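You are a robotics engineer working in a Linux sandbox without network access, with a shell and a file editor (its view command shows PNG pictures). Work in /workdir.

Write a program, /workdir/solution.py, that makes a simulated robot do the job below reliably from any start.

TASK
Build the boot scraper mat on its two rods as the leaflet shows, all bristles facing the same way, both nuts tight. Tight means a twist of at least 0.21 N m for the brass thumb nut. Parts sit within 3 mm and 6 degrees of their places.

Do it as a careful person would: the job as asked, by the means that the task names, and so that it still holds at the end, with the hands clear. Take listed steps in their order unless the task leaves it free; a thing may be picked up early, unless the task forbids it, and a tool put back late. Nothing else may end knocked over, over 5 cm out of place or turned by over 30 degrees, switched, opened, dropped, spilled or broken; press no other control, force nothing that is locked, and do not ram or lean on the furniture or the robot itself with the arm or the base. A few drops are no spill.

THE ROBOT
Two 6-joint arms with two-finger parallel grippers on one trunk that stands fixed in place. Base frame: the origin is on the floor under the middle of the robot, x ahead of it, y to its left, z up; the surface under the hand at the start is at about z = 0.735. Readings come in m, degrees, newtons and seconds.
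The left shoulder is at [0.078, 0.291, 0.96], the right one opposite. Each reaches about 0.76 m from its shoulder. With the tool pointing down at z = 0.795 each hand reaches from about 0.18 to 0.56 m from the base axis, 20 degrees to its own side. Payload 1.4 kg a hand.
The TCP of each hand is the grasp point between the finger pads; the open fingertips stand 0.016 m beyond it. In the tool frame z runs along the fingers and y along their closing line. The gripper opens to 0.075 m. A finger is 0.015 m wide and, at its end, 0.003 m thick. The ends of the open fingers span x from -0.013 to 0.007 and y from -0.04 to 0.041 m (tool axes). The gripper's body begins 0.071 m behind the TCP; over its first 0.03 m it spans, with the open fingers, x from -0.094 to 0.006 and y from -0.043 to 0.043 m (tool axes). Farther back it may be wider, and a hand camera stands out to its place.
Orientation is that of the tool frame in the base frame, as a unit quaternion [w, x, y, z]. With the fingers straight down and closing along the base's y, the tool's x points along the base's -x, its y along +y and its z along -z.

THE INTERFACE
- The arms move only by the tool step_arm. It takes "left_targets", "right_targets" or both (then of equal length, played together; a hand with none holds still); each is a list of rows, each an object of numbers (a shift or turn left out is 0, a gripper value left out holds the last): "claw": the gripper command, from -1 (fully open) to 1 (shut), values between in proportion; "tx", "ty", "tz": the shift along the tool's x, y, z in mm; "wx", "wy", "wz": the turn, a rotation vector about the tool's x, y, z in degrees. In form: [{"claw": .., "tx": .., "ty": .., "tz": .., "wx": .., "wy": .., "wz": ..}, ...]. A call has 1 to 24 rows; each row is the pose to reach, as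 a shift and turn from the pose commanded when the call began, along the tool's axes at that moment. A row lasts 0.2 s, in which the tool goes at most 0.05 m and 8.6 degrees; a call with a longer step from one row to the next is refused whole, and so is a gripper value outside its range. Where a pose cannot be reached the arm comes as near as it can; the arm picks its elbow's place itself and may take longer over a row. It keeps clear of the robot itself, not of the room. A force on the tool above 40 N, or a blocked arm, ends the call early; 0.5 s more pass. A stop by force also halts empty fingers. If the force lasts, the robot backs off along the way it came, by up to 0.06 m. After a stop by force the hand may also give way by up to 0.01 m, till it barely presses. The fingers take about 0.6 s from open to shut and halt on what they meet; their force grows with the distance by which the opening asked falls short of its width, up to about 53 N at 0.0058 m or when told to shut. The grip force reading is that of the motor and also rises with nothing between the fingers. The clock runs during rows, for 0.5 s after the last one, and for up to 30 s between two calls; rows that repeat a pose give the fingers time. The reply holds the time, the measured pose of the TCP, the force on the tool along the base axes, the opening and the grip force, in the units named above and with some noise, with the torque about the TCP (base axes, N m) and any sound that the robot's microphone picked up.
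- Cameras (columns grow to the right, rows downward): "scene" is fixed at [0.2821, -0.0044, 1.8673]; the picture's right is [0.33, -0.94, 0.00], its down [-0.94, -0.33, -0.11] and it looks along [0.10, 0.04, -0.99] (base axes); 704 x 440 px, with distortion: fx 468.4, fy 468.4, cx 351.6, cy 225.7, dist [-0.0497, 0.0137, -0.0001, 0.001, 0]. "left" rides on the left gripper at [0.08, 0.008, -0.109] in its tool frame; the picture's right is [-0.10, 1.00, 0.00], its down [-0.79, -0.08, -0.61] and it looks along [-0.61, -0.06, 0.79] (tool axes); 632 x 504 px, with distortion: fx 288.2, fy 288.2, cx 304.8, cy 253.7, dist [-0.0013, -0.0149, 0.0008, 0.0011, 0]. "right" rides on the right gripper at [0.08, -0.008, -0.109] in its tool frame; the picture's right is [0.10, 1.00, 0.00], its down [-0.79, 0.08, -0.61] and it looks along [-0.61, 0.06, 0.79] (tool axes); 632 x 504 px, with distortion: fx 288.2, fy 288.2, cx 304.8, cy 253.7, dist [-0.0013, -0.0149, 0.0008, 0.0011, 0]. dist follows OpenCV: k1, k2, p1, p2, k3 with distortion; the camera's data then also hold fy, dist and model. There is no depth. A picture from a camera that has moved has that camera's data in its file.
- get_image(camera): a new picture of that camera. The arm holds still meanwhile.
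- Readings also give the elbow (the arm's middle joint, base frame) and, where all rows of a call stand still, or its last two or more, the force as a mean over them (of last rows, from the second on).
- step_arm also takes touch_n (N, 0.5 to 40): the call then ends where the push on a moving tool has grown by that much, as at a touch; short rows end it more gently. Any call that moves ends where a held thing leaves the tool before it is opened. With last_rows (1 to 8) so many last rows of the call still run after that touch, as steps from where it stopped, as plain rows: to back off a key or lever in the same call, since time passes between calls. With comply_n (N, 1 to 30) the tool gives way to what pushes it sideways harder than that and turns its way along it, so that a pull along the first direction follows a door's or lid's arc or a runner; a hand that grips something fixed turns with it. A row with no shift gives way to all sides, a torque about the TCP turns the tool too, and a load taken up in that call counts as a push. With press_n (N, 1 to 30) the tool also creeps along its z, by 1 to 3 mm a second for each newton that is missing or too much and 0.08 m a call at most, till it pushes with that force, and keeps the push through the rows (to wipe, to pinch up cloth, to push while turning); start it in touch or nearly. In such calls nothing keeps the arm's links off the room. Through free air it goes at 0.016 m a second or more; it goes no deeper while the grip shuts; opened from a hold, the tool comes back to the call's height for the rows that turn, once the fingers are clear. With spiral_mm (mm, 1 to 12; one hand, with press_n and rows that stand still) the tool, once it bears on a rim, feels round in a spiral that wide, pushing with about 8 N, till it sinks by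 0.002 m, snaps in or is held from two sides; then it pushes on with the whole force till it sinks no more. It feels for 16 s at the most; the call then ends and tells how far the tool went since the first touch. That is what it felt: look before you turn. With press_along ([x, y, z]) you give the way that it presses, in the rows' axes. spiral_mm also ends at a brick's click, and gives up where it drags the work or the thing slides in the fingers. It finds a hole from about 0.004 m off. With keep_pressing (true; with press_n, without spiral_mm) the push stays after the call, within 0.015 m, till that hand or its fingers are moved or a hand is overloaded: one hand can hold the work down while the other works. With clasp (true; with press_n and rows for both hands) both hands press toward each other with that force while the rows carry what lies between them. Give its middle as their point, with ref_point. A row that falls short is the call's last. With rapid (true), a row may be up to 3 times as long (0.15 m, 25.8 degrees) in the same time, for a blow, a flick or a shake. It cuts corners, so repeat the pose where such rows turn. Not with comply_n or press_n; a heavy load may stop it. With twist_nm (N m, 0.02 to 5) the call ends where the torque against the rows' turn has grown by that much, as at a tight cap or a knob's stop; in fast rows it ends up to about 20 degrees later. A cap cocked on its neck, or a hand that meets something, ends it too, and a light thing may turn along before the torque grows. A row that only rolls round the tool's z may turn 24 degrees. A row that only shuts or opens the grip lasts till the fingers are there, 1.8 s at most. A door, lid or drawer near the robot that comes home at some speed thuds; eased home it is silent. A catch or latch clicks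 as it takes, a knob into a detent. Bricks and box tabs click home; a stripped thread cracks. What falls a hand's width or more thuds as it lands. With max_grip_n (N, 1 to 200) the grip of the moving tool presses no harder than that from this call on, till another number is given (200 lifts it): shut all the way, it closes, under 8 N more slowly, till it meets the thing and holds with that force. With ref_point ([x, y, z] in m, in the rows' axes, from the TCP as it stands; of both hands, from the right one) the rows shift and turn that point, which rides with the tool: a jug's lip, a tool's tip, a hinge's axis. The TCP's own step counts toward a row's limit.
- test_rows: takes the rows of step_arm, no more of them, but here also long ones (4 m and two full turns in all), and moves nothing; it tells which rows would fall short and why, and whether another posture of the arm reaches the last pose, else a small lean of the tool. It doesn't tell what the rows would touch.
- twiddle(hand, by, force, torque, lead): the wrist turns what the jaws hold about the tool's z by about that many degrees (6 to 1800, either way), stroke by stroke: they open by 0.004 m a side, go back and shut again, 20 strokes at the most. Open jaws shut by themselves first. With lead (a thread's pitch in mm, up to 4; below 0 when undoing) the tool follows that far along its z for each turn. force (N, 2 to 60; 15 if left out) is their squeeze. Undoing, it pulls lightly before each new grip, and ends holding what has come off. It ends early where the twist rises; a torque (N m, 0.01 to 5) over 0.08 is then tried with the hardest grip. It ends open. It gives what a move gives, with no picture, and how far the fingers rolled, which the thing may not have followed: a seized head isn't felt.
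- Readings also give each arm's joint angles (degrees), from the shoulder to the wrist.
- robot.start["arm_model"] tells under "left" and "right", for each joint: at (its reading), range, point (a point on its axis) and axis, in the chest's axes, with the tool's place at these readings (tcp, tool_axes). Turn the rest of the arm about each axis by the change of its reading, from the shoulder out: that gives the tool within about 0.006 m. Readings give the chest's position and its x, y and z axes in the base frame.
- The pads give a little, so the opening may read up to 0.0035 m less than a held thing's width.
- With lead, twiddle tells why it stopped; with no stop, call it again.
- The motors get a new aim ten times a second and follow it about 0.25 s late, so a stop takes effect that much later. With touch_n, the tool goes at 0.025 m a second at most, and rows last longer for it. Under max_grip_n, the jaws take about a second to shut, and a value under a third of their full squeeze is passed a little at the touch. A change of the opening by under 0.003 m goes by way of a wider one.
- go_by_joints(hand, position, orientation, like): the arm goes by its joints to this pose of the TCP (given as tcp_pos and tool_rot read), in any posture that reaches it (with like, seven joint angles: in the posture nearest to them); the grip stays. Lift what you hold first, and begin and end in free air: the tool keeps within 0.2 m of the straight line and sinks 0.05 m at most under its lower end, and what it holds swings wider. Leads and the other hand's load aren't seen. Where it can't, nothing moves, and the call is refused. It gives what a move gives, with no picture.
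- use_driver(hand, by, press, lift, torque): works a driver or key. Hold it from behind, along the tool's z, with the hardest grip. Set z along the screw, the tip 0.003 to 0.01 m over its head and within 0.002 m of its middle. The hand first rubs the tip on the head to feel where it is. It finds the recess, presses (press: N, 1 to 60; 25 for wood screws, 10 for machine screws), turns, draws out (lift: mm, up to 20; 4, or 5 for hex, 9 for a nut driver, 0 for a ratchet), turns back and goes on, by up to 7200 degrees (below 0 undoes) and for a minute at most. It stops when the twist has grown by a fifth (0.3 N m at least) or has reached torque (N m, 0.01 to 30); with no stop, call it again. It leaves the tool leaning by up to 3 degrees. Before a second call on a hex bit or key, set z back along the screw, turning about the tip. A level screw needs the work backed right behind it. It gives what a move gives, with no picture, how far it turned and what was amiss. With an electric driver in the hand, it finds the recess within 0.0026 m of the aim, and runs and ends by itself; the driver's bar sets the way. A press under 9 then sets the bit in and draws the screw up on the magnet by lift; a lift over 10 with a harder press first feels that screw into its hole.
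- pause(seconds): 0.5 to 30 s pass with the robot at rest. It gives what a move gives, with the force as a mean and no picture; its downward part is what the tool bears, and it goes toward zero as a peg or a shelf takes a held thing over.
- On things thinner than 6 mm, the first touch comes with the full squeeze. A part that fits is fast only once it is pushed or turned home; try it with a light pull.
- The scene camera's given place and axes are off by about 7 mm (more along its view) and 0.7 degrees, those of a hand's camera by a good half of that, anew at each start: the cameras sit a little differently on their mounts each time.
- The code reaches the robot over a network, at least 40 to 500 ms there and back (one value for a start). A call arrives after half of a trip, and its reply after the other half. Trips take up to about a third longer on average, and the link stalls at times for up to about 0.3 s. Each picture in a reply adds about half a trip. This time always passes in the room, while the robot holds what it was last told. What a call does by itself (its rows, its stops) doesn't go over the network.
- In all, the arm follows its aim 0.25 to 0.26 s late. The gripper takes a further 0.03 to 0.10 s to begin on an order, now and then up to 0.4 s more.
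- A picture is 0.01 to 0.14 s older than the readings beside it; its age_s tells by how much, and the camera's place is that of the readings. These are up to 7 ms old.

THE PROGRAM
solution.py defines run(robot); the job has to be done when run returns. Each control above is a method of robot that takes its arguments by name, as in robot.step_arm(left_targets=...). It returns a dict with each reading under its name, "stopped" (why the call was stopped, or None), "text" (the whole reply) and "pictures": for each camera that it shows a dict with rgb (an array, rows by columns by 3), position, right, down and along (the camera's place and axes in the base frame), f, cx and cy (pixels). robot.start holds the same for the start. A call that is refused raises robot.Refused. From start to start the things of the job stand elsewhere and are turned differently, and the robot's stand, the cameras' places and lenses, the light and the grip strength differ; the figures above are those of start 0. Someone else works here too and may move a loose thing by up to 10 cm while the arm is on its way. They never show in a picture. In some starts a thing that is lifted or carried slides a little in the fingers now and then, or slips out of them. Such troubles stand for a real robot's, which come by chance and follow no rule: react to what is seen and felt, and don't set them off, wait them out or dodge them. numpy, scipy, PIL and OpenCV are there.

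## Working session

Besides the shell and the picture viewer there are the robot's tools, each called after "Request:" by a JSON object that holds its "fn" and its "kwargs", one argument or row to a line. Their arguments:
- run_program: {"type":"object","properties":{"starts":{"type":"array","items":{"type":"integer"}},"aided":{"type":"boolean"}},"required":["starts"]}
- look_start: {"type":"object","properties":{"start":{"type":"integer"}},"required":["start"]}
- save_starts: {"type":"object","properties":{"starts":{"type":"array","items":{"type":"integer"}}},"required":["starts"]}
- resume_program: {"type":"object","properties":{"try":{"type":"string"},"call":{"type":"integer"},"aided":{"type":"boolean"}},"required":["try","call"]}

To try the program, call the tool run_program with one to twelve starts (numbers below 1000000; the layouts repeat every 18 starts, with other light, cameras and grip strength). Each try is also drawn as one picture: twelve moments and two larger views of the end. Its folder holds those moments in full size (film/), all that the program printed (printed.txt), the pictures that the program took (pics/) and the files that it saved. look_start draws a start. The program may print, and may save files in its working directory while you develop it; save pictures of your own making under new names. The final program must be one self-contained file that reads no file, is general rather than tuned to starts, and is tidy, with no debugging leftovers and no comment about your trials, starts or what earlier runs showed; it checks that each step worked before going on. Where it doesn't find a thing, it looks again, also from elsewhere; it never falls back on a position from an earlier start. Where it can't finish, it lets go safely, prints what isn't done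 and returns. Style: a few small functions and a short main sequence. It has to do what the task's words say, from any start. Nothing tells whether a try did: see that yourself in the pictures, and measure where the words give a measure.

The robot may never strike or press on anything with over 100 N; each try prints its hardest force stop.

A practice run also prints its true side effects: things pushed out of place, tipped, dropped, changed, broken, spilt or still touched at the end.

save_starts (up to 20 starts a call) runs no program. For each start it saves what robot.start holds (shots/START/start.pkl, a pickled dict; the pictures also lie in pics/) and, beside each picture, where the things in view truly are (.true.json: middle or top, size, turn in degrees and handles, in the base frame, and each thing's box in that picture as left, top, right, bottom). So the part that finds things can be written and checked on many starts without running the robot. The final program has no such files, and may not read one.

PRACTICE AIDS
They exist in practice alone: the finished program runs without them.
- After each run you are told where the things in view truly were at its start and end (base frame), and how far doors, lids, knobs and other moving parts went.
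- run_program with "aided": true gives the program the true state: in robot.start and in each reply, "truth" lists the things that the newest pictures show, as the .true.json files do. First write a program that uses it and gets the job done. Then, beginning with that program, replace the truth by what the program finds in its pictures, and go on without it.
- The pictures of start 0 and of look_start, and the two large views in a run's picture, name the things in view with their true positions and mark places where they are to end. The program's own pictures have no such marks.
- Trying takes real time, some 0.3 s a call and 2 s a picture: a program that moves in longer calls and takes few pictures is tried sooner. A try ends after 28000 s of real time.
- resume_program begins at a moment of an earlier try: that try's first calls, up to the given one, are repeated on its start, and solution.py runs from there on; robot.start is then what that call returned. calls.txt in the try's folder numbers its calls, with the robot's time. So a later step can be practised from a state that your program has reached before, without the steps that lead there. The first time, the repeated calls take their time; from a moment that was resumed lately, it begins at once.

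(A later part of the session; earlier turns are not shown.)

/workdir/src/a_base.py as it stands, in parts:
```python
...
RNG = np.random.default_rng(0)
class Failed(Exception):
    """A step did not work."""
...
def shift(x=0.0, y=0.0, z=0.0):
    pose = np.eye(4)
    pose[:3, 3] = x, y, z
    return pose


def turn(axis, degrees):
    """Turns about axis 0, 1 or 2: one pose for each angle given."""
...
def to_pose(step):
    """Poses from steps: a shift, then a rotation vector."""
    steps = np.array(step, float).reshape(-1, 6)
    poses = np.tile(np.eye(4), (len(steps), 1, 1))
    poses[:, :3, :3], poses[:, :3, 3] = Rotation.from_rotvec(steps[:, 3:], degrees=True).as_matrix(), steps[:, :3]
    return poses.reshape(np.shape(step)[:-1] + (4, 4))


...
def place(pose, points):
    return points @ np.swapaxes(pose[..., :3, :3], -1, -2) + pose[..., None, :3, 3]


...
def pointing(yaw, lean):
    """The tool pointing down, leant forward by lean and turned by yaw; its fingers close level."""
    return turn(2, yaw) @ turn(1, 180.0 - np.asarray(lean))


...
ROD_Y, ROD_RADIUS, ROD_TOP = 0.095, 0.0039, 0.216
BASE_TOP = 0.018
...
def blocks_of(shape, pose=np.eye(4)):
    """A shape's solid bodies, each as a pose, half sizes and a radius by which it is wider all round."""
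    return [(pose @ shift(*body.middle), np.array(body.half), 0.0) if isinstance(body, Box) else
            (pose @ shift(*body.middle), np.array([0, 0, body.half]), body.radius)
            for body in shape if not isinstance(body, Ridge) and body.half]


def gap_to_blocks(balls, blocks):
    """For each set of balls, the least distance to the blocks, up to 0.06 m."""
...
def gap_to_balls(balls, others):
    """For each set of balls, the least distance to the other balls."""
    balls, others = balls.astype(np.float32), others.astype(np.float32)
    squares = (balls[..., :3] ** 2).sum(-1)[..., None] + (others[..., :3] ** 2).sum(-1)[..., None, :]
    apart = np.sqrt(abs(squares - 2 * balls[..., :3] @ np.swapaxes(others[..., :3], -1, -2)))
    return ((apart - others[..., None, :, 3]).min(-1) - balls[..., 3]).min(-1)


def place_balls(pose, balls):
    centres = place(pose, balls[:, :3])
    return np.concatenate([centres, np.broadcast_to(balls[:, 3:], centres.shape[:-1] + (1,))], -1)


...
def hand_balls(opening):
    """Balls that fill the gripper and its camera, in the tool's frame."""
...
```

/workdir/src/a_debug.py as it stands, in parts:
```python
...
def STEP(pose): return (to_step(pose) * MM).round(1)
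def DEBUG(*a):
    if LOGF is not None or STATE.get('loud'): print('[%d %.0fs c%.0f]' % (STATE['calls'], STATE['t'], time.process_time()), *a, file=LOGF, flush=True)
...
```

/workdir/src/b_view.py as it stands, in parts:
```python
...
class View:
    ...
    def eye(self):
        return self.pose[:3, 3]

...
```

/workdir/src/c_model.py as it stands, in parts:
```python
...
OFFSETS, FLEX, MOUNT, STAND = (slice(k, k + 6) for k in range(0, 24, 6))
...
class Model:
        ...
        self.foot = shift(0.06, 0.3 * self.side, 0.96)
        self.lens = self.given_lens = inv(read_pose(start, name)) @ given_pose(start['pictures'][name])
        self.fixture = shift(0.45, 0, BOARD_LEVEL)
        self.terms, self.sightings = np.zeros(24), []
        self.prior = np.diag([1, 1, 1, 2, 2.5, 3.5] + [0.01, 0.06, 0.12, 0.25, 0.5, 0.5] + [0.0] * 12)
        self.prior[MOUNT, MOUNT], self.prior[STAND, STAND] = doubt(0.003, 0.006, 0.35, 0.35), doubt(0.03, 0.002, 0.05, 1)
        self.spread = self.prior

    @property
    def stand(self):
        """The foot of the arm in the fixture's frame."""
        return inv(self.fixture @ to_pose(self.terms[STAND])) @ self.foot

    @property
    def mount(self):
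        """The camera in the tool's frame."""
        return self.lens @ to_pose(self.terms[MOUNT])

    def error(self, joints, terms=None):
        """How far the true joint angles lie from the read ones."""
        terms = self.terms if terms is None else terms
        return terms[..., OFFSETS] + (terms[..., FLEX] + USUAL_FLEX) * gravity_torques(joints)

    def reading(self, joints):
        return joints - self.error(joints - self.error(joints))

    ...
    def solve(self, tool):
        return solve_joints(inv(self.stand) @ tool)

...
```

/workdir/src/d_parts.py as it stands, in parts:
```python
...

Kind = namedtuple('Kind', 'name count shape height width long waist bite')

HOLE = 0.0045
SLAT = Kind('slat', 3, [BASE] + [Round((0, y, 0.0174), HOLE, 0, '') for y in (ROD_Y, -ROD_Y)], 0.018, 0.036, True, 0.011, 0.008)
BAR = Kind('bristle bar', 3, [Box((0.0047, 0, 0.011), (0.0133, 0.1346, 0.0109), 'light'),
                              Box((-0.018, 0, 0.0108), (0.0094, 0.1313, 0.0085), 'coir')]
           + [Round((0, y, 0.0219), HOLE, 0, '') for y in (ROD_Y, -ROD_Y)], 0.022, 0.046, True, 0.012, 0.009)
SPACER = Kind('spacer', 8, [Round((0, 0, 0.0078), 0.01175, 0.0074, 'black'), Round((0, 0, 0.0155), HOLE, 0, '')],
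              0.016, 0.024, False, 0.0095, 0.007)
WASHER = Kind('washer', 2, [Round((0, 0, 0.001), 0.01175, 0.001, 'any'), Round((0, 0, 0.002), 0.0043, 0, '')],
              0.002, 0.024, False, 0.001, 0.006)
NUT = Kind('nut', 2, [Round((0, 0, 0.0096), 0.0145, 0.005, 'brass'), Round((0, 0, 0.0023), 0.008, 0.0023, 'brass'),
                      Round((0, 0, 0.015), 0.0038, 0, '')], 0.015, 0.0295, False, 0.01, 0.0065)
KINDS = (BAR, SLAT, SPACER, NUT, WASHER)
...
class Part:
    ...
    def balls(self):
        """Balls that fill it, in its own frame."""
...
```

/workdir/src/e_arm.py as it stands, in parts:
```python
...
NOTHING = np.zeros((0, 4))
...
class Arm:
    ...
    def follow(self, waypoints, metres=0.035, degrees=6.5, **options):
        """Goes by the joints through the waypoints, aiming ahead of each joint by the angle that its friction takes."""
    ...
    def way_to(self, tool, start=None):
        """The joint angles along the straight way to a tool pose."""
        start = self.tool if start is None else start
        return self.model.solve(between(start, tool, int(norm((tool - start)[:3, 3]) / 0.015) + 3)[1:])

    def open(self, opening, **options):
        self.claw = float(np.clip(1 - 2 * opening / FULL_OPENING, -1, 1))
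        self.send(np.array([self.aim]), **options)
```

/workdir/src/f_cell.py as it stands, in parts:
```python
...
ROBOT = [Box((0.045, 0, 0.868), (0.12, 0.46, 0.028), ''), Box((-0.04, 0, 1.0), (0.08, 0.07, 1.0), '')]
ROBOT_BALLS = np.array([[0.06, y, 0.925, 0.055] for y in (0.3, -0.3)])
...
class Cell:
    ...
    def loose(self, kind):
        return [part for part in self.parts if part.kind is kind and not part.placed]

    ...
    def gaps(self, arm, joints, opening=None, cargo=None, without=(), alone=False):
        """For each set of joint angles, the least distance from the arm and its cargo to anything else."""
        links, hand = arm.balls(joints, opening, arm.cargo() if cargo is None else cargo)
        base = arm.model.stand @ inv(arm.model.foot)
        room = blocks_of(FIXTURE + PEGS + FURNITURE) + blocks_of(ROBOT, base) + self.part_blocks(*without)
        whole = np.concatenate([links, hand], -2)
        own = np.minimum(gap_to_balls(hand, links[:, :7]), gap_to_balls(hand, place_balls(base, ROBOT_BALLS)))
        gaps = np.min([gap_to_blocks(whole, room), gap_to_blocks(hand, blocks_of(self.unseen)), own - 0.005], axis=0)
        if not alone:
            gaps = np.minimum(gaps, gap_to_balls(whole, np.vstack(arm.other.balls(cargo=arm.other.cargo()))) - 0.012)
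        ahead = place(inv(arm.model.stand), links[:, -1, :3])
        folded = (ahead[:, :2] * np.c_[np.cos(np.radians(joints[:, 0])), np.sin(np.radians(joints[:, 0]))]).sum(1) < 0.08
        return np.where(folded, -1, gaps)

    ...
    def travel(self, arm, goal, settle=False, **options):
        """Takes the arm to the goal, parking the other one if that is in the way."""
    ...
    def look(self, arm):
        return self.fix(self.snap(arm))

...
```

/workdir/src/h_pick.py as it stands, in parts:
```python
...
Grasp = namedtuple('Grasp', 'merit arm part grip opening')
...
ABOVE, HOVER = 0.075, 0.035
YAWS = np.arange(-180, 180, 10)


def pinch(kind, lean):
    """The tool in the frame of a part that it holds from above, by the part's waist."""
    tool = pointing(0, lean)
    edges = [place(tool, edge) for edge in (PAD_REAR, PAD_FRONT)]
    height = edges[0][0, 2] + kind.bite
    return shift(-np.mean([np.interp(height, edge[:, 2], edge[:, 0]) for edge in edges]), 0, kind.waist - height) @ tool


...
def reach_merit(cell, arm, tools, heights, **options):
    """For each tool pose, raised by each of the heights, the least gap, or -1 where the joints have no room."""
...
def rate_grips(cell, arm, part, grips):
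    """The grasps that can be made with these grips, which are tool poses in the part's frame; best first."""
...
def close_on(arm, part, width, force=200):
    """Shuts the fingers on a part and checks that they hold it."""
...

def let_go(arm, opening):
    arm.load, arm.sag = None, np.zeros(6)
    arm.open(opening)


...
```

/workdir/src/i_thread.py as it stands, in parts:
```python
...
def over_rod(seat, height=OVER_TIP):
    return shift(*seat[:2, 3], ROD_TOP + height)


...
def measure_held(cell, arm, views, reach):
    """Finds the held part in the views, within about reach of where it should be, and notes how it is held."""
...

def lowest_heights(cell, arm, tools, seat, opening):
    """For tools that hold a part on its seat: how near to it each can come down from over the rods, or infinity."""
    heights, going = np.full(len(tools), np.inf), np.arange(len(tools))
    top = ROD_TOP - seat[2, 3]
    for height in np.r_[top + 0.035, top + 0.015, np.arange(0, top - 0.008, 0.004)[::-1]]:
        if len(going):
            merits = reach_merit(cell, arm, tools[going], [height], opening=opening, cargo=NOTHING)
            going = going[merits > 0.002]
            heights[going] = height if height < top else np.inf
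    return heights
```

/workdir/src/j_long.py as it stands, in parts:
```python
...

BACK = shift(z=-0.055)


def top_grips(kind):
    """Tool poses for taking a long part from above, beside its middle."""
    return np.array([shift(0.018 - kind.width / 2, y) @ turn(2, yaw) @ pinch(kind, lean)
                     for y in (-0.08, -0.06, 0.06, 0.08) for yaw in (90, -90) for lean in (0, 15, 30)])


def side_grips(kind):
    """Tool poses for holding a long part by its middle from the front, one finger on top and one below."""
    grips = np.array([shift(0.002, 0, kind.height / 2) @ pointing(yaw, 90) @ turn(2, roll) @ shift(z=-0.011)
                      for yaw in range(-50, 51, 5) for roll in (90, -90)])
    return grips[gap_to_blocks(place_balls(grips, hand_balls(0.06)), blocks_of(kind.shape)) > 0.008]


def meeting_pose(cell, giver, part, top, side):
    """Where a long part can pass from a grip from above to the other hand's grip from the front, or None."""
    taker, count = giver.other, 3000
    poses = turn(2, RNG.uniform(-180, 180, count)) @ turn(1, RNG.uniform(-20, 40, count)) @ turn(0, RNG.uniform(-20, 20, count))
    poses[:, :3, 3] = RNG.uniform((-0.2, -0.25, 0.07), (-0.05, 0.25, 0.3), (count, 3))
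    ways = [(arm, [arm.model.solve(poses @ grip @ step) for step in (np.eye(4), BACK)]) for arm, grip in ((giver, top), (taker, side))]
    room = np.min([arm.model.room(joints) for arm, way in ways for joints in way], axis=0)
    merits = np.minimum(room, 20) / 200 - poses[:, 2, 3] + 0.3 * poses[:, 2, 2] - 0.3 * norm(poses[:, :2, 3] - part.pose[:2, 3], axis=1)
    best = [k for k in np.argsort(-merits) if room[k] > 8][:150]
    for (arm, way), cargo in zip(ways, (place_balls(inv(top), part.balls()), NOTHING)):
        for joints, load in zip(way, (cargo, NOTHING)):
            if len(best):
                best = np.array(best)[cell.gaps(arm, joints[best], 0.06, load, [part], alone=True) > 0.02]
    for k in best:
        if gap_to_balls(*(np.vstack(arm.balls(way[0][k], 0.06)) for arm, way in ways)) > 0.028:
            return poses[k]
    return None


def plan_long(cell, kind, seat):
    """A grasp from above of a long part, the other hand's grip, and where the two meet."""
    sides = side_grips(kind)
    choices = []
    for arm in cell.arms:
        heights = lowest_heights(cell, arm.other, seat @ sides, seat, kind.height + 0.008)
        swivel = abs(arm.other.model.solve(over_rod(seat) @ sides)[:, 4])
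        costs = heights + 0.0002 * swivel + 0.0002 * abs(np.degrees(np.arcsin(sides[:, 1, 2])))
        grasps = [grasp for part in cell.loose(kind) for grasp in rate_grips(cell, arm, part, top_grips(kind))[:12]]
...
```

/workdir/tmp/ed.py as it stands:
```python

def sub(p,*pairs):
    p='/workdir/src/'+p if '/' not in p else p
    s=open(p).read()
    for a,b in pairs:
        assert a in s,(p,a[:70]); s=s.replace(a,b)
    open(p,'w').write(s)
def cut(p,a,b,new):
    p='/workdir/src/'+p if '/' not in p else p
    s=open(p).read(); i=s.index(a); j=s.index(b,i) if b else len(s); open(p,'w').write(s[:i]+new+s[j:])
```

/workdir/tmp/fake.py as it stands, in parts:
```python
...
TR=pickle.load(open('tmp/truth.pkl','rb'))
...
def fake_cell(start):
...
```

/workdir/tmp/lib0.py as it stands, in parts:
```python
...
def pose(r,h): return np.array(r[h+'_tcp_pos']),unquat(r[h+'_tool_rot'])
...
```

```bash
cd /workdir && python3 - <<'EOF'
exec(open('tmp/ed.py').read())
cut('j_long.py','def top_grips',None,'''def top_grips(kind):
    """Tool poses for taking a long part from above, beside its middle."""
    return np.array([shift(0.018 - kind.width / 2, y) @ turn(2, yaw) @ pinch(kind, lean)
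                     for y in (-0.1, -0.08, -0.06, 0.06, 0.08, 0.1) for yaw in (90, -90) for lean in (0, 15, 30)])


def side_grips(cell, arm, kind, seat):
    """The grips from the front, one finger on top and one below, with which the arm can put a long part on the rods.

    Each comes with its cost, which is mostly how far the part has to slide by itself."""
    grips = np.array([shift(0.002, 0, kind.height / 2) @ pointing(yaw, 90) @ turn(2, roll) @ shift(z=-0.011)
                      for yaw in range(-40, 41, 5) for roll in (90, -90)])
    grips = grips[gap_to_blocks(place_balls(grips, hand_balls(MEETING_OPENING)), blocks_of(kind.shape)) > 0.008]
    joints = arm.model.solve(over_rod(seat) @ grips)
    costs = lowest_heights(cell, arm, kind, seat, grips) + 0.0002 * abs(joints[:, 4]) + 0.012 * abs(grips[:, 1, 2])
    costs += 0.004 * np.maximum(15 - arm.model.room(joints), 0)
    return [(costs[k], grips[k]) for k in np.argsort(costs) if np.isfinite(costs[k])]


def meeting_pose(cell, giver, part, top, side):
    """Where a long part can pass from a grip from above to the other hand's grip from the front, or None."""
    taker, count = giver.other, 3000
    poses = turn(2, RNG.uniform(-180, 180, count)) @ turn(1, RNG.uniform(-20, 50, count)) @ turn(0, RNG.uniform(-35, 35, count))
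    poses[:, :3, 3] = RNG.uniform((-0.22, -0.25, 0.07), (-0.03, 0.28, 0.33), (count, 3))
    ways = [(arm, [arm.model.solve(poses @ grip @ step) for step in (np.eye(4), BACK)]) for arm, grip in ((giver, top), (taker, side))]
    room = np.min([arm.model.room(joints) for arm, way in ways for joints in way], axis=0)
    merits = np.minimum(room, 20) / 200 - poses[:, 2, 3] + 0.3 * poses[:, 2, 2] - 0.3 * norm(poses[:, :2, 3] - part.pose[:2, 3], axis=1)
    best = [k for k in np.argsort(-merits) if room[k] > 8][:150]
    for (arm, way), cargo in zip(ways, (place_balls(inv(top), part.balls()), NOTHING)):
        for joints, load in zip(way, (cargo, NOTHING)):
            if len(best):
                best = np.array(best)[cell.gaps(arm, joints[best], MEETING_OPENING, load, [part], alone=True) > 0.02]
    for k in best:
        (links, hand), (other_links, other_hand) = (arm.balls(way[0][k], MEETING_OPENING) for arm, way in ways)
        if min(gap_to_balls(links, np.vstack([other_links, other_hand])), gap_to_balls(hand, other_links)) > 0.028:
            return poses[k]
    return None


def plan_meeting(cell, grasps, seat):
    """The best of the grasps from above that can be passed on, with the other hand's grip and the meeting's pose."""
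    choices = []
    for giver in {grasp.arm for grasp in grasps}:
        own = [grasp for grasp in grasps if grasp.arm is giver]
        kind = own[0].part.kind
        for (cost, side), grasp, flip in product(side_grips(cell, giver.other, kind, seat), own, (0,) if kind is BAR else (0, 180)):
            top = turn(2, flip) @ grasp.grip
            apart = gap_to_balls(*(place_balls(grip, hand_balls(MEETING_OPENING)) for grip in (top, side)))
            if apart > 0.016:
                choices.append((cost - 8 * grasp.merit + 0.6 * abs(top[1, 3]) - 2 * min(apart, 0.03), grasp, flip, side))
    choices.sort(key=lambda choice: choice[0])
    for rank in np.unique(np.geomspace(1, len(choices), 120).astype(int)) if choices else ():
        _, grasp, flip, side = choices[rank - 1]
        meeting = meeting_pose(cell, grasp.arm, grasp.part, turn(2, flip) @ grasp.grip, side)
        if meeting is not None:
            return grasp, flip, side, meeting
    raise Failed('no long part can be passed to a hand that reaches the rods')


def plan_long(cell, kind, seat):
    grasps = [grasp for arm, part in product(cell.arms, cell.loose(kind)) for grasp in rate_grips(cell, arm, part, top_grips(kind))]
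    return plan_meeting(cell, grasps, seat)[0]


def hand_over(cell, giver, seat):
    """Passes a long part that is held from above to the other hand."""
    taker, part = giver.other, giver.load
    _, flip, side, meeting = plan_meeting(cell, [Grasp(0, giver, part, inv(giver.hold), 0)], seat)
    DEBUG('meeting', giver.name, STEP(inv(giver.hold)), flip, STEP(side), STEP(meeting))
    giver.hold = giver.hold @ turn(2, flip)
    cell.travel(giver, giver.model.solve(meeting @ inv(giver.hold)))
    taker.open(MEETING_OPENING)
    cell.travel(taker, taker.model.solve(part.pose @ side @ BACK), settle=True)
    measure_held(cell, giver, [cell.look(giver), cell.look(taker)], 0.003)
    stopped = taker.follow(taker.way_to(part.pose @ side), metres=0.01)
    DEBUG('at side', STEP(inv(part.pose @ side) @ taker.tool))
    if stopped or not close_on(taker, part, part.kind.height):
        withdraw(taker, MEETING_OPENING)
        raise Failed('the other hand did not get hold of the part')
    withdraw(giver, part.kind.width + 0.025)
''')
sub('j_long.py',("BACK = shift(z=-0.055)\n","MEETING_OPENING = 0.055\n"))
sub('h_pick.py',("YAWS = np.arange(-180, 180, 10)\n","YAWS = np.arange(-180, 180, 10)\nBACK = shift(z=-0.055)\n"),
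('''def let_go(arm, opening):
    arm.load, arm.sag = None, np.zeros(6)
    arm.open(opening)
''','''def withdraw(arm, opening, way=None):
    """Lets go and moves the hand away, unless told otherwise straight back."""
    arm.load, arm.sag = None, np.zeros(6)
    arm.open(opening)
    arm.follow(arm.way_to(arm.tool @ BACK) if way is None else way, metres=0.012)
'''))
cut('i_thread.py','def lowest_heights',None,'''def lowest_heights(cell, arm, kind, seat, grips):
    """For each grip: how near to its seat the hand can bring a part from over the rods; infinity if not even onto them."""
    heights, going = np.full(len(grips), np.inf), np.arange(len(grips))
    top = ROD_TOP - seat[2, 3]
    for height in np.r_[top + 0.035, top + 0.015, np.arange(top - kind.sink, -0.001, -0.004)]:
        if len(going):
            merits = reach_merit(cell, arm, seat @ grips[going], [height], opening=kind.release, cargo=NOTHING)
            going = going[merits > (0.005 if height < top - kind.sink else 0)]
            heights[going] = height if height < top else np.inf
    return heights
''')
sub('d_parts.py',("'name count shape height width long waist bite'","'name count shape height width long waist bite sink release'"),
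("0.018, 0.036, True, 0.011, 0.008)","0.018, 0.036, True, 0.011, 0.008, 0.016, 0.025)"),
("0.022, 0.046, True, 0.012, 0.009)","0.022, 0.046, True, 0.012, 0.009, 0.018, 0.029)"),
("0.016, 0.024, False, 0.0095, 0.007)","0.016, 0.024, False, 0.0095, 0.007, 0.014, 0.04)"),
("0.002, 0.024, False, 0.001, 0.006)","0.002, 0.024, False, 0.001, 0.006, 0.007, 0.04)"),
("0.015, 0.0295, False, 0.01, 0.0065)","0.015, 0.0295, False, 0.01, 0.0065, 0.012, 0.046)"))
EOF
cat > tmp/t4.py <<'EOF'
from fake import *
import dev
for s in map(int,sys.argv[1:]):
    cell=fake_cell(s); cell.unseen=[]
    z=BASE_TOP; out=f'{s:2d} {np.round(TR[s][:2],2)}'
    for kind in (BAR,SPACER,SLAT,SPACER,BAR,SPACER,SLAT,SPACER,BAR,SLAT):
        if kind.long:
            t=time.time(); seat=shift(z=z)
            try: g=plan_long(cell,kind,seat); _,flip,side,meet=plan_meeting(cell,[g],seat)
            except Failed as e: out+=' |FAIL'; p=cell.loose(kind)[0]
            else:
                p=g.part; h=lowest_heights(cell,g.arm.other,kind,seat,side[None])[0]
                out+=' |%s m%.0f y%.0f d%.0f z%.0f %.0fs'%(g.arm.name[0],g.merit*1e3,g.grip[1,3]*1e3,h*1e3,meet[2,3]*1e3,time.time()-t)
            p.pose=seat; p.placed=True
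        else:
            for y in (ROD_Y,-ROD_Y): p=cell.loose(kind)[0]; p.pose=shift(0,y,z); p.placed=True
        z+=kind.height
    print(out)
EOF
(python3 tmp/t4.py 0 1 2 3 4 5 6 7 8 & python3 tmp/t4.py 9 10 11 12 13 14 15 16 17; wait)
```

```text
 0 [ 0.48 -0.04] |r m8 y105 d28 z102 1s |r m8 y-57 d4 z95 2s |l m8 y-57 d8 z127 1s |r m8 y-57 d-0 z180 2s |l m8 y-57 d-0 z100 1s |r m1 y57 d16 z176 1s
 1 [0.48 0.02] |l m8 y-57 d36 z135 1s |r m8 y57 d16 z115 2s |l m8 y-57 d-0 z104 1s |r m8 y-57 d4 z94 2s |l m8 y57 d-0 z163 0s |r m8 y-57 d16 z189 1s
 2 [ 0.53 -0.04] |l m8 y-57 d32 z105 1s |r m8 y-57 d-0 z93 2s |l m8 y-57 d4 z154 1s |r m8 y-57 d-0 z71 1s |l m8 y-57 d-0 z137 0s |r m5 y57 d16 z192 1s
 3 [ 0.58 -0.04] |l m8 y-55 d24 z101 1s |r m8 y65 d-0 z71 2s |l m8 y-65 d4 z134 1s |r m8 y65 d-0 z79 2s |l m7 y57 d-0 z179 0s |r m8 y-55 d16 z189 1s
 4 [ 0.48 -0.08] |r m8 y103 d40 z82 1s |r m8 y57 d4 z172 3s |l m8 y-57 d64 z81 1s |r m8 y-57 d-0 z173 2s |l m8 y-57 d8 z101 0s |r m8 y-57 d16 z229 1s
 5 [ 0.48 -0.18] |r m8 y-75 d32 z115 1s |r m8 y-57 d-0 z87 2s |r m8 y105 d-0 z105 1s |r m8 y-57 d-0 z251 1s |l m8 y-57 d36 z104 0s |r m8 y-57 d16 z215 1s
 6 [ 0.53 -0.08] |r m8 y65 d32 z104 2s |r m8 y-57 d-0 z96 2s |l m8 y-57 d20 z75 1s |r m8 y-57 d-0 z207 1s |l m8 y-57 d-0 z148 0s |r m8 y65 d16 z107 1s
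 7 [ 0.38 -0.08] |r m8 y-55 d172 z280 0s |r m8 y-57 d128 z226 1s |l m8 y-57 d108 z180 0s |r m8 y-57 d56 z189 1s |FAIL |r m8 y-57 d16 z278 0s
 8 [ 0.58 -0.04] |l m8 y-55 d32 z106 1s |r m8 y65 d-0 z74 2s |l m8 y-55 d-0 z76 1s |r m8 y65 d-0 z85 1s |l m8 y57 d-0 z222 0s |r m8 y65 d16 z74 1s
 9 [ 0.53 -0.04] |l m8 y-57 d40 z139 1s |r m8 y57 d-0 z181 2s |l m8 y-57 d4 z99 1s |r m8 y-57 d-0 z105 2s |l m8 y57 d-0 z124 1s |r m8 y-57 d16 z262 1s
10 [ 0.43 -0.04] |FAIL |r m8 y57 d8 z97 2s |l m8 y-57 d52 z156 1s |r m8 y-57 d-0 z131 1s |l m8 y-57 d4 z213 0s |r m8 y-57 d16 z175 1s
11 [0.48 0.02] |l m8 y-57 d40 z95 1s |r m8 y-57 d16 z81 2s |l m8 y-57 d-0 z118 1s |r m8 y-57 d4 z91 2s |l m8 y-103 d-0 z82 1s |r m8 y-57 d16 z193 1s
12 [ 0.43 -0.14] |r m8 y-75 d36 z118 1s |r m8 y57 d4 z225 2s |r m3 y97 d-0 z115 1s |r m8 y-57 d-0 z171 1s |FAIL |r m8 y-57 d16 z238 1s
13 [ 0.43 -0.08] |l m8 y-57 d164 z124 1s |r m8 y-57 d-0 z80 2s |l m8 y-57 d92 z88 0s |r m8 y-57 d-0 z116 1s |l m8 y-57 d20 z149 0s |r m8 y-57 d16 z219 0s
14 [ 0.48 -0.04] |r m8 y105 d100 z71 2s |r m8 y-57 d4 z142 2s |l m8 y-57 d8 z96 1s |r m8 y-57 d-0 z183 2s |l m8 y-65 d8 z95 1s |r m8 y-57 d16 z153 1s
15 [ 0.53 -0.18] |r m6 y-55 d32 z96 1s |r m8 y-57 d-0 z187 2s |r m8 y85 d-0 z99 1s |r m8 y-57 d-0 z185 1s |l m8 y65 d36 z82 0s |r m8 y65 d16 z73 0s
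16 [ 0.48 -0.04] |l m8 y-57 d80 z86 1s |r m8 y57 d4 z111 2s |l m8 y-57 d8 z101 1s |r m8 y-57 d-0 z136 2s |l m6 y-85 d12 z84 1s |r m8 y-57 d16 z187 1s
17 [0.58 0.02] |l m8 y-75 d36 z114 1s |r m8 y-55 d4 z102 2s |l m8 y65 d-0 z75 1s |r m8 y65 d-0 z102 1s |l m5 y55 d-0 z108 0s |r m8 y65 d16 z99 1s
```

```bash
cd /workdir && python3 - <<'EOF'
exec(open('tmp/ed.py').read())
cut('j_long.py','def meeting_pose','def plan_meeting','''def meeting_pose(cell, giver, part, top, side):
    """Where a long part can pass from a grip from above to the other hand's grip from the front, or None."""
    taker, count = giver.other, 12000
    poses = turn(2, RNG.uniform(-180, 180, count)) @ turn(1, RNG.normal(20, 35, count)) @ turn(0, RNG.normal(0, 30, count))
    poses[:, :3, 3] = RNG.uniform((-0.22, -0.25, 0.07), (-0.03, 0.3, 0.36), (count, 3))
    rooms = np.full(count, 20.0)
    for (arm, grip), step in product(((taker, side), (giver, top)), (np.eye(4), BACK)):
        rooms = np.minimum(rooms, arm.model.room(arm.model.solve(poses @ grip @ step)))
        poses, rooms = poses[rooms > 8], rooms[rooms > 8]
    merits = rooms / 200 - poses[:, 2, 3] + 0.3 * poses[:, 2, 2] - 0.3 * norm(poses[:, :2, 3] - part.pose[:2, 3], axis=1)
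    poses = poses[np.argsort(-merits)[:200]]
    for arm, tool, cargo in ((giver, top, place_balls(inv(top), part.balls())), (giver, top @ BACK, NOTHING),
                             (taker, side, NOTHING), (taker, side @ BACK, NOTHING)):
        if len(poses):
            poses = poses[cell.gaps(arm, arm.model.solve(poses @ tool), MEETING_OPENING, cargo, [part], alone=True) > 0.02]
    for pose in poses:
        links, hand = giver.balls(giver.model.solve(pose @ top), MEETING_OPENING, place_balls(inv(top), part.balls()))
        other_links, other_hand = taker.balls(taker.model.solve(pose @ side), MEETING_OPENING)
        if min(gap_to_balls(links, np.vstack([other_links, other_hand])), gap_to_balls(hand, other_links)) > 0.028:
            return pose
    return None


''')
EOF
(python3 tmp/t4.py 7 10 12 13 & python3 tmp/t4.py 7 10 12 5; wait)
```

```text
 7 [ 0.38 -0.08] |r m8 y-55 d172 z208 0s |r m8 y-57 d128 z174 1s |l m8 y-57 d108 z86 0s |r m8 y-57 d56 z195 1s |FAIL |r m8 y-57 d16 z216 0s
10 [ 0.43 -0.04] |r m8 y65 d40 z112 1s |r m8 y57 d8 z98 2s |l m8 y-57 d52 z87 0s |r m8 y-57 d-0 z179 1s |l m8 y-57 d4 z91 0s |r m8 y-57 d16 z197 1s
12 [ 0.43 -0.14] |FAIL |r m8 y57 d4 z199 2s |r m8 y65 d-0 z94 0s |r m8 y-57 d-0 z192 1s |l m8 y-85 d36 z133 0s |r m8 y-57 d16 z211 0s
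13 [ 0.43 -0.08] |r m8 y65 d44 z293 1s |r m8 y-57 d-0 z130 2s |l m8 y-57 d92 z144 0s |r m8 y-57 d-0 z169 1s |l m8 y-57 d20 z98 0s |r m8 y-57 d16 z223 0s
 7 [ 0.38 -0.08] |r m8 y-55 d172 z208 0s |r m8 y-57 d128 z174 1s |l m8 y-57 d108 z86 0s |r m8 y-57 d56 z195 1s |FAIL |r m8 y-57 d16 z216 0s
10 [ 0.43 -0.04] |r m8 y65 d40 z112 1s |r m8 y57 d8 z98 2s |l m8 y-57 d52 z87 0s |r m8 y-57 d-0 z179 1s |l m8 y-57 d4 z91 0s |r m8 y-57 d16 z197 1s
12 [ 0.43 -0.14] |FAIL |r m8 y57 d4 z199 2s |r m8 y65 d-0 z94 0s |r m8 y-57 d-0 z192 1s |l m8 y-85 d36 z133 0s |r m8 y-57 d16 z211 0s
 5 [ 0.48 -0.18] |r m8 y65 d32 z100 1s |r m8 y-57 d-0 z108 2s |r m8 y65 d-0 z219 1s |r m8 y-57 d-0 z162 1s |r m7 y105 d-0 z151 0s |r m8 y-57 d16 z218 1s
```

```bash
cd /workdir && python3 - <<'EOF'
exec(open('tmp/ed.py').read())
sub('j_long.py',("    poses[:, :3, 3] = RNG.uniform((-0.22, -0.25, 0.07), (-0.03, 0.3, 0.36), (count, 3))\n",
"    poses[:, :3, 3] = place(giver.model.base, RNG.uniform((0.22, -0.25, 0.82), (0.52, 0.25, 1.12), (count, 3)))\n"))
sub('c_model.py',('''    @property
    def stand(self):
        """The foot of the arm in the fixture's frame."""
        return inv(self.fixture @ to_pose(self.terms[STAND])) @ self.foot
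''','''    @property
    def base(self):
        """The robot's base frame in the fixture's frame."""
        return inv(self.fixture @ to_pose(self.terms[STAND]))

    @property
    def stand(self):
        """The foot of the arm in the fixture's frame."""
        return self.base @ self.foot
'''))
sub('f_cell.py',("        base = arm.model.stand @ inv(arm.model.foot)\n",""),("blocks_of(ROBOT, base)","blocks_of(ROBOT, arm.model.base)"),("place_balls(base, ROBOT_BALLS)","place_balls(arm.model.base, ROBOT_BALLS)"),("arm.model.stand @ inv(arm.model.foot)","arm.model.base"))
EOF
sed -i "s/except Failed as e: out+=' |FAIL';/except Failed as e: out+=' |FAIL'+str('g' in dir() and g is not None);/; s/t=time.time(); seat=shift(z=z)/t=time.time(); seat=shift(z=z); g=None/" tmp/t4.py
(python3 tmp/t4.py 7 10 12 13 12 7 & python3 tmp/t4.py 12 12 7 5 15 17; wait)
```

```text
 7 [ 0.38 -0.08] |r m8 y-55 d172 z256 0s |r m8 y-57 d128 z192 1s |l m8 y-57 d108 z135 0s |r m8 y-57 d56 z195 1s |FAILFalse |r m8 y-57 d16 z233 0s
10 [ 0.43 -0.04] |r m5 y85 d40 z125 1s |r m8 y57 d8 z131 2s |l m8 y-57 d52 z151 0s |r m8 y-57 d-0 z147 1s |l m8 y-57 d4 z181 0s |r m8 y-57 d16 z231 1s
12 [ 0.43 -0.14] |r m8 y65 d40 z159 1s |r m8 y57 d4 z180 2s |r m8 y65 d-0 z163 1s |r m8 y-57 d-0 z208 1s |l m8 y-65 d36 z141 0s |r m8 y-57 d16 z198 0s
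13 [ 0.43 -0.08] |r m8 y65 d32 z201 1s |r m8 y-57 d-0 z111 2s |l m8 y-57 d92 z130 0s |r m8 y-57 d-0 z213 1s |l m8 y-57 d20 z151 0s |r m8 y-57 d16 z241 0s
12 [ 0.43 -0.14] |r m8 y65 d40 z132 1s |r m8 y57 d4 z183 2s |r m8 y65 d-0 z110 1s |r m8 y-57 d-0 z201 1s |FAILTrue |r m8 y-57 d16 z217 0s
 7 [ 0.38 -0.08] |r m8 y-55 d172 z154 0s |r m8 y-57 d128 z172 1s |l m8 y-57 d108 z103 0s |r m8 y-57 d56 z215 1s |FAILFalse |r m8 y-57 d16 z226 0s
12 [ 0.43 -0.14] |r m8 y65 d40 z97 1s |r m8 y57 d4 z164 2s |FAILTrue |r m8 y-57 d-0 z209 1s |FAILTrue |r m8 y-57 d16 z186 1s
12 [ 0.43 -0.14] |r m8 y65 d40 z149 1s |r m8 y57 d4 z152 2s |r m8 y65 d108 z147 1s |r m8 y-57 d-0 z203 1s |FAILTrue |r m8 y-57 d16 z241 0s
 7 [ 0.38 -0.08] |r m8 y-55 d172 z154 0s |r m8 y-57 d128 z183 1s |l m8 y-57 d108 z216 0s |r m8 y-57 d56 z240 1s |FAILFalse |r m8 y-57 d16 z295 0s
 5 [ 0.48 -0.18] |r m8 y85 d56 z87 1s |r m8 y-57 d-0 z90 2s |r m8 y65 d-0 z96 1s |r m8 y-57 d-0 z90 1s |r m7 y105 d-0 z153 0s |r m8 y-57 d16 z157 0s
15 [ 0.53 -0.18] |r m8 y85 d28 z109 1s |r m8 y-57 d-0 z117 2s |r m8 y85 d-0 z109 1s |r m8 y-57 d-0 z146 1s |l m8 y65 d36 z99 0s |r m8 y65 d16 z139 0s
17 [0.58 0.02] |l m8 y-75 d36 z90 1s |r m8 y65 d4 z77 2s |l m8 y65 d-0 z81 1s |r m8 y65 d-0 z173 1s |l m5 y55 d-0 z178 0s |r m8 y65 d16 z124 1s
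```

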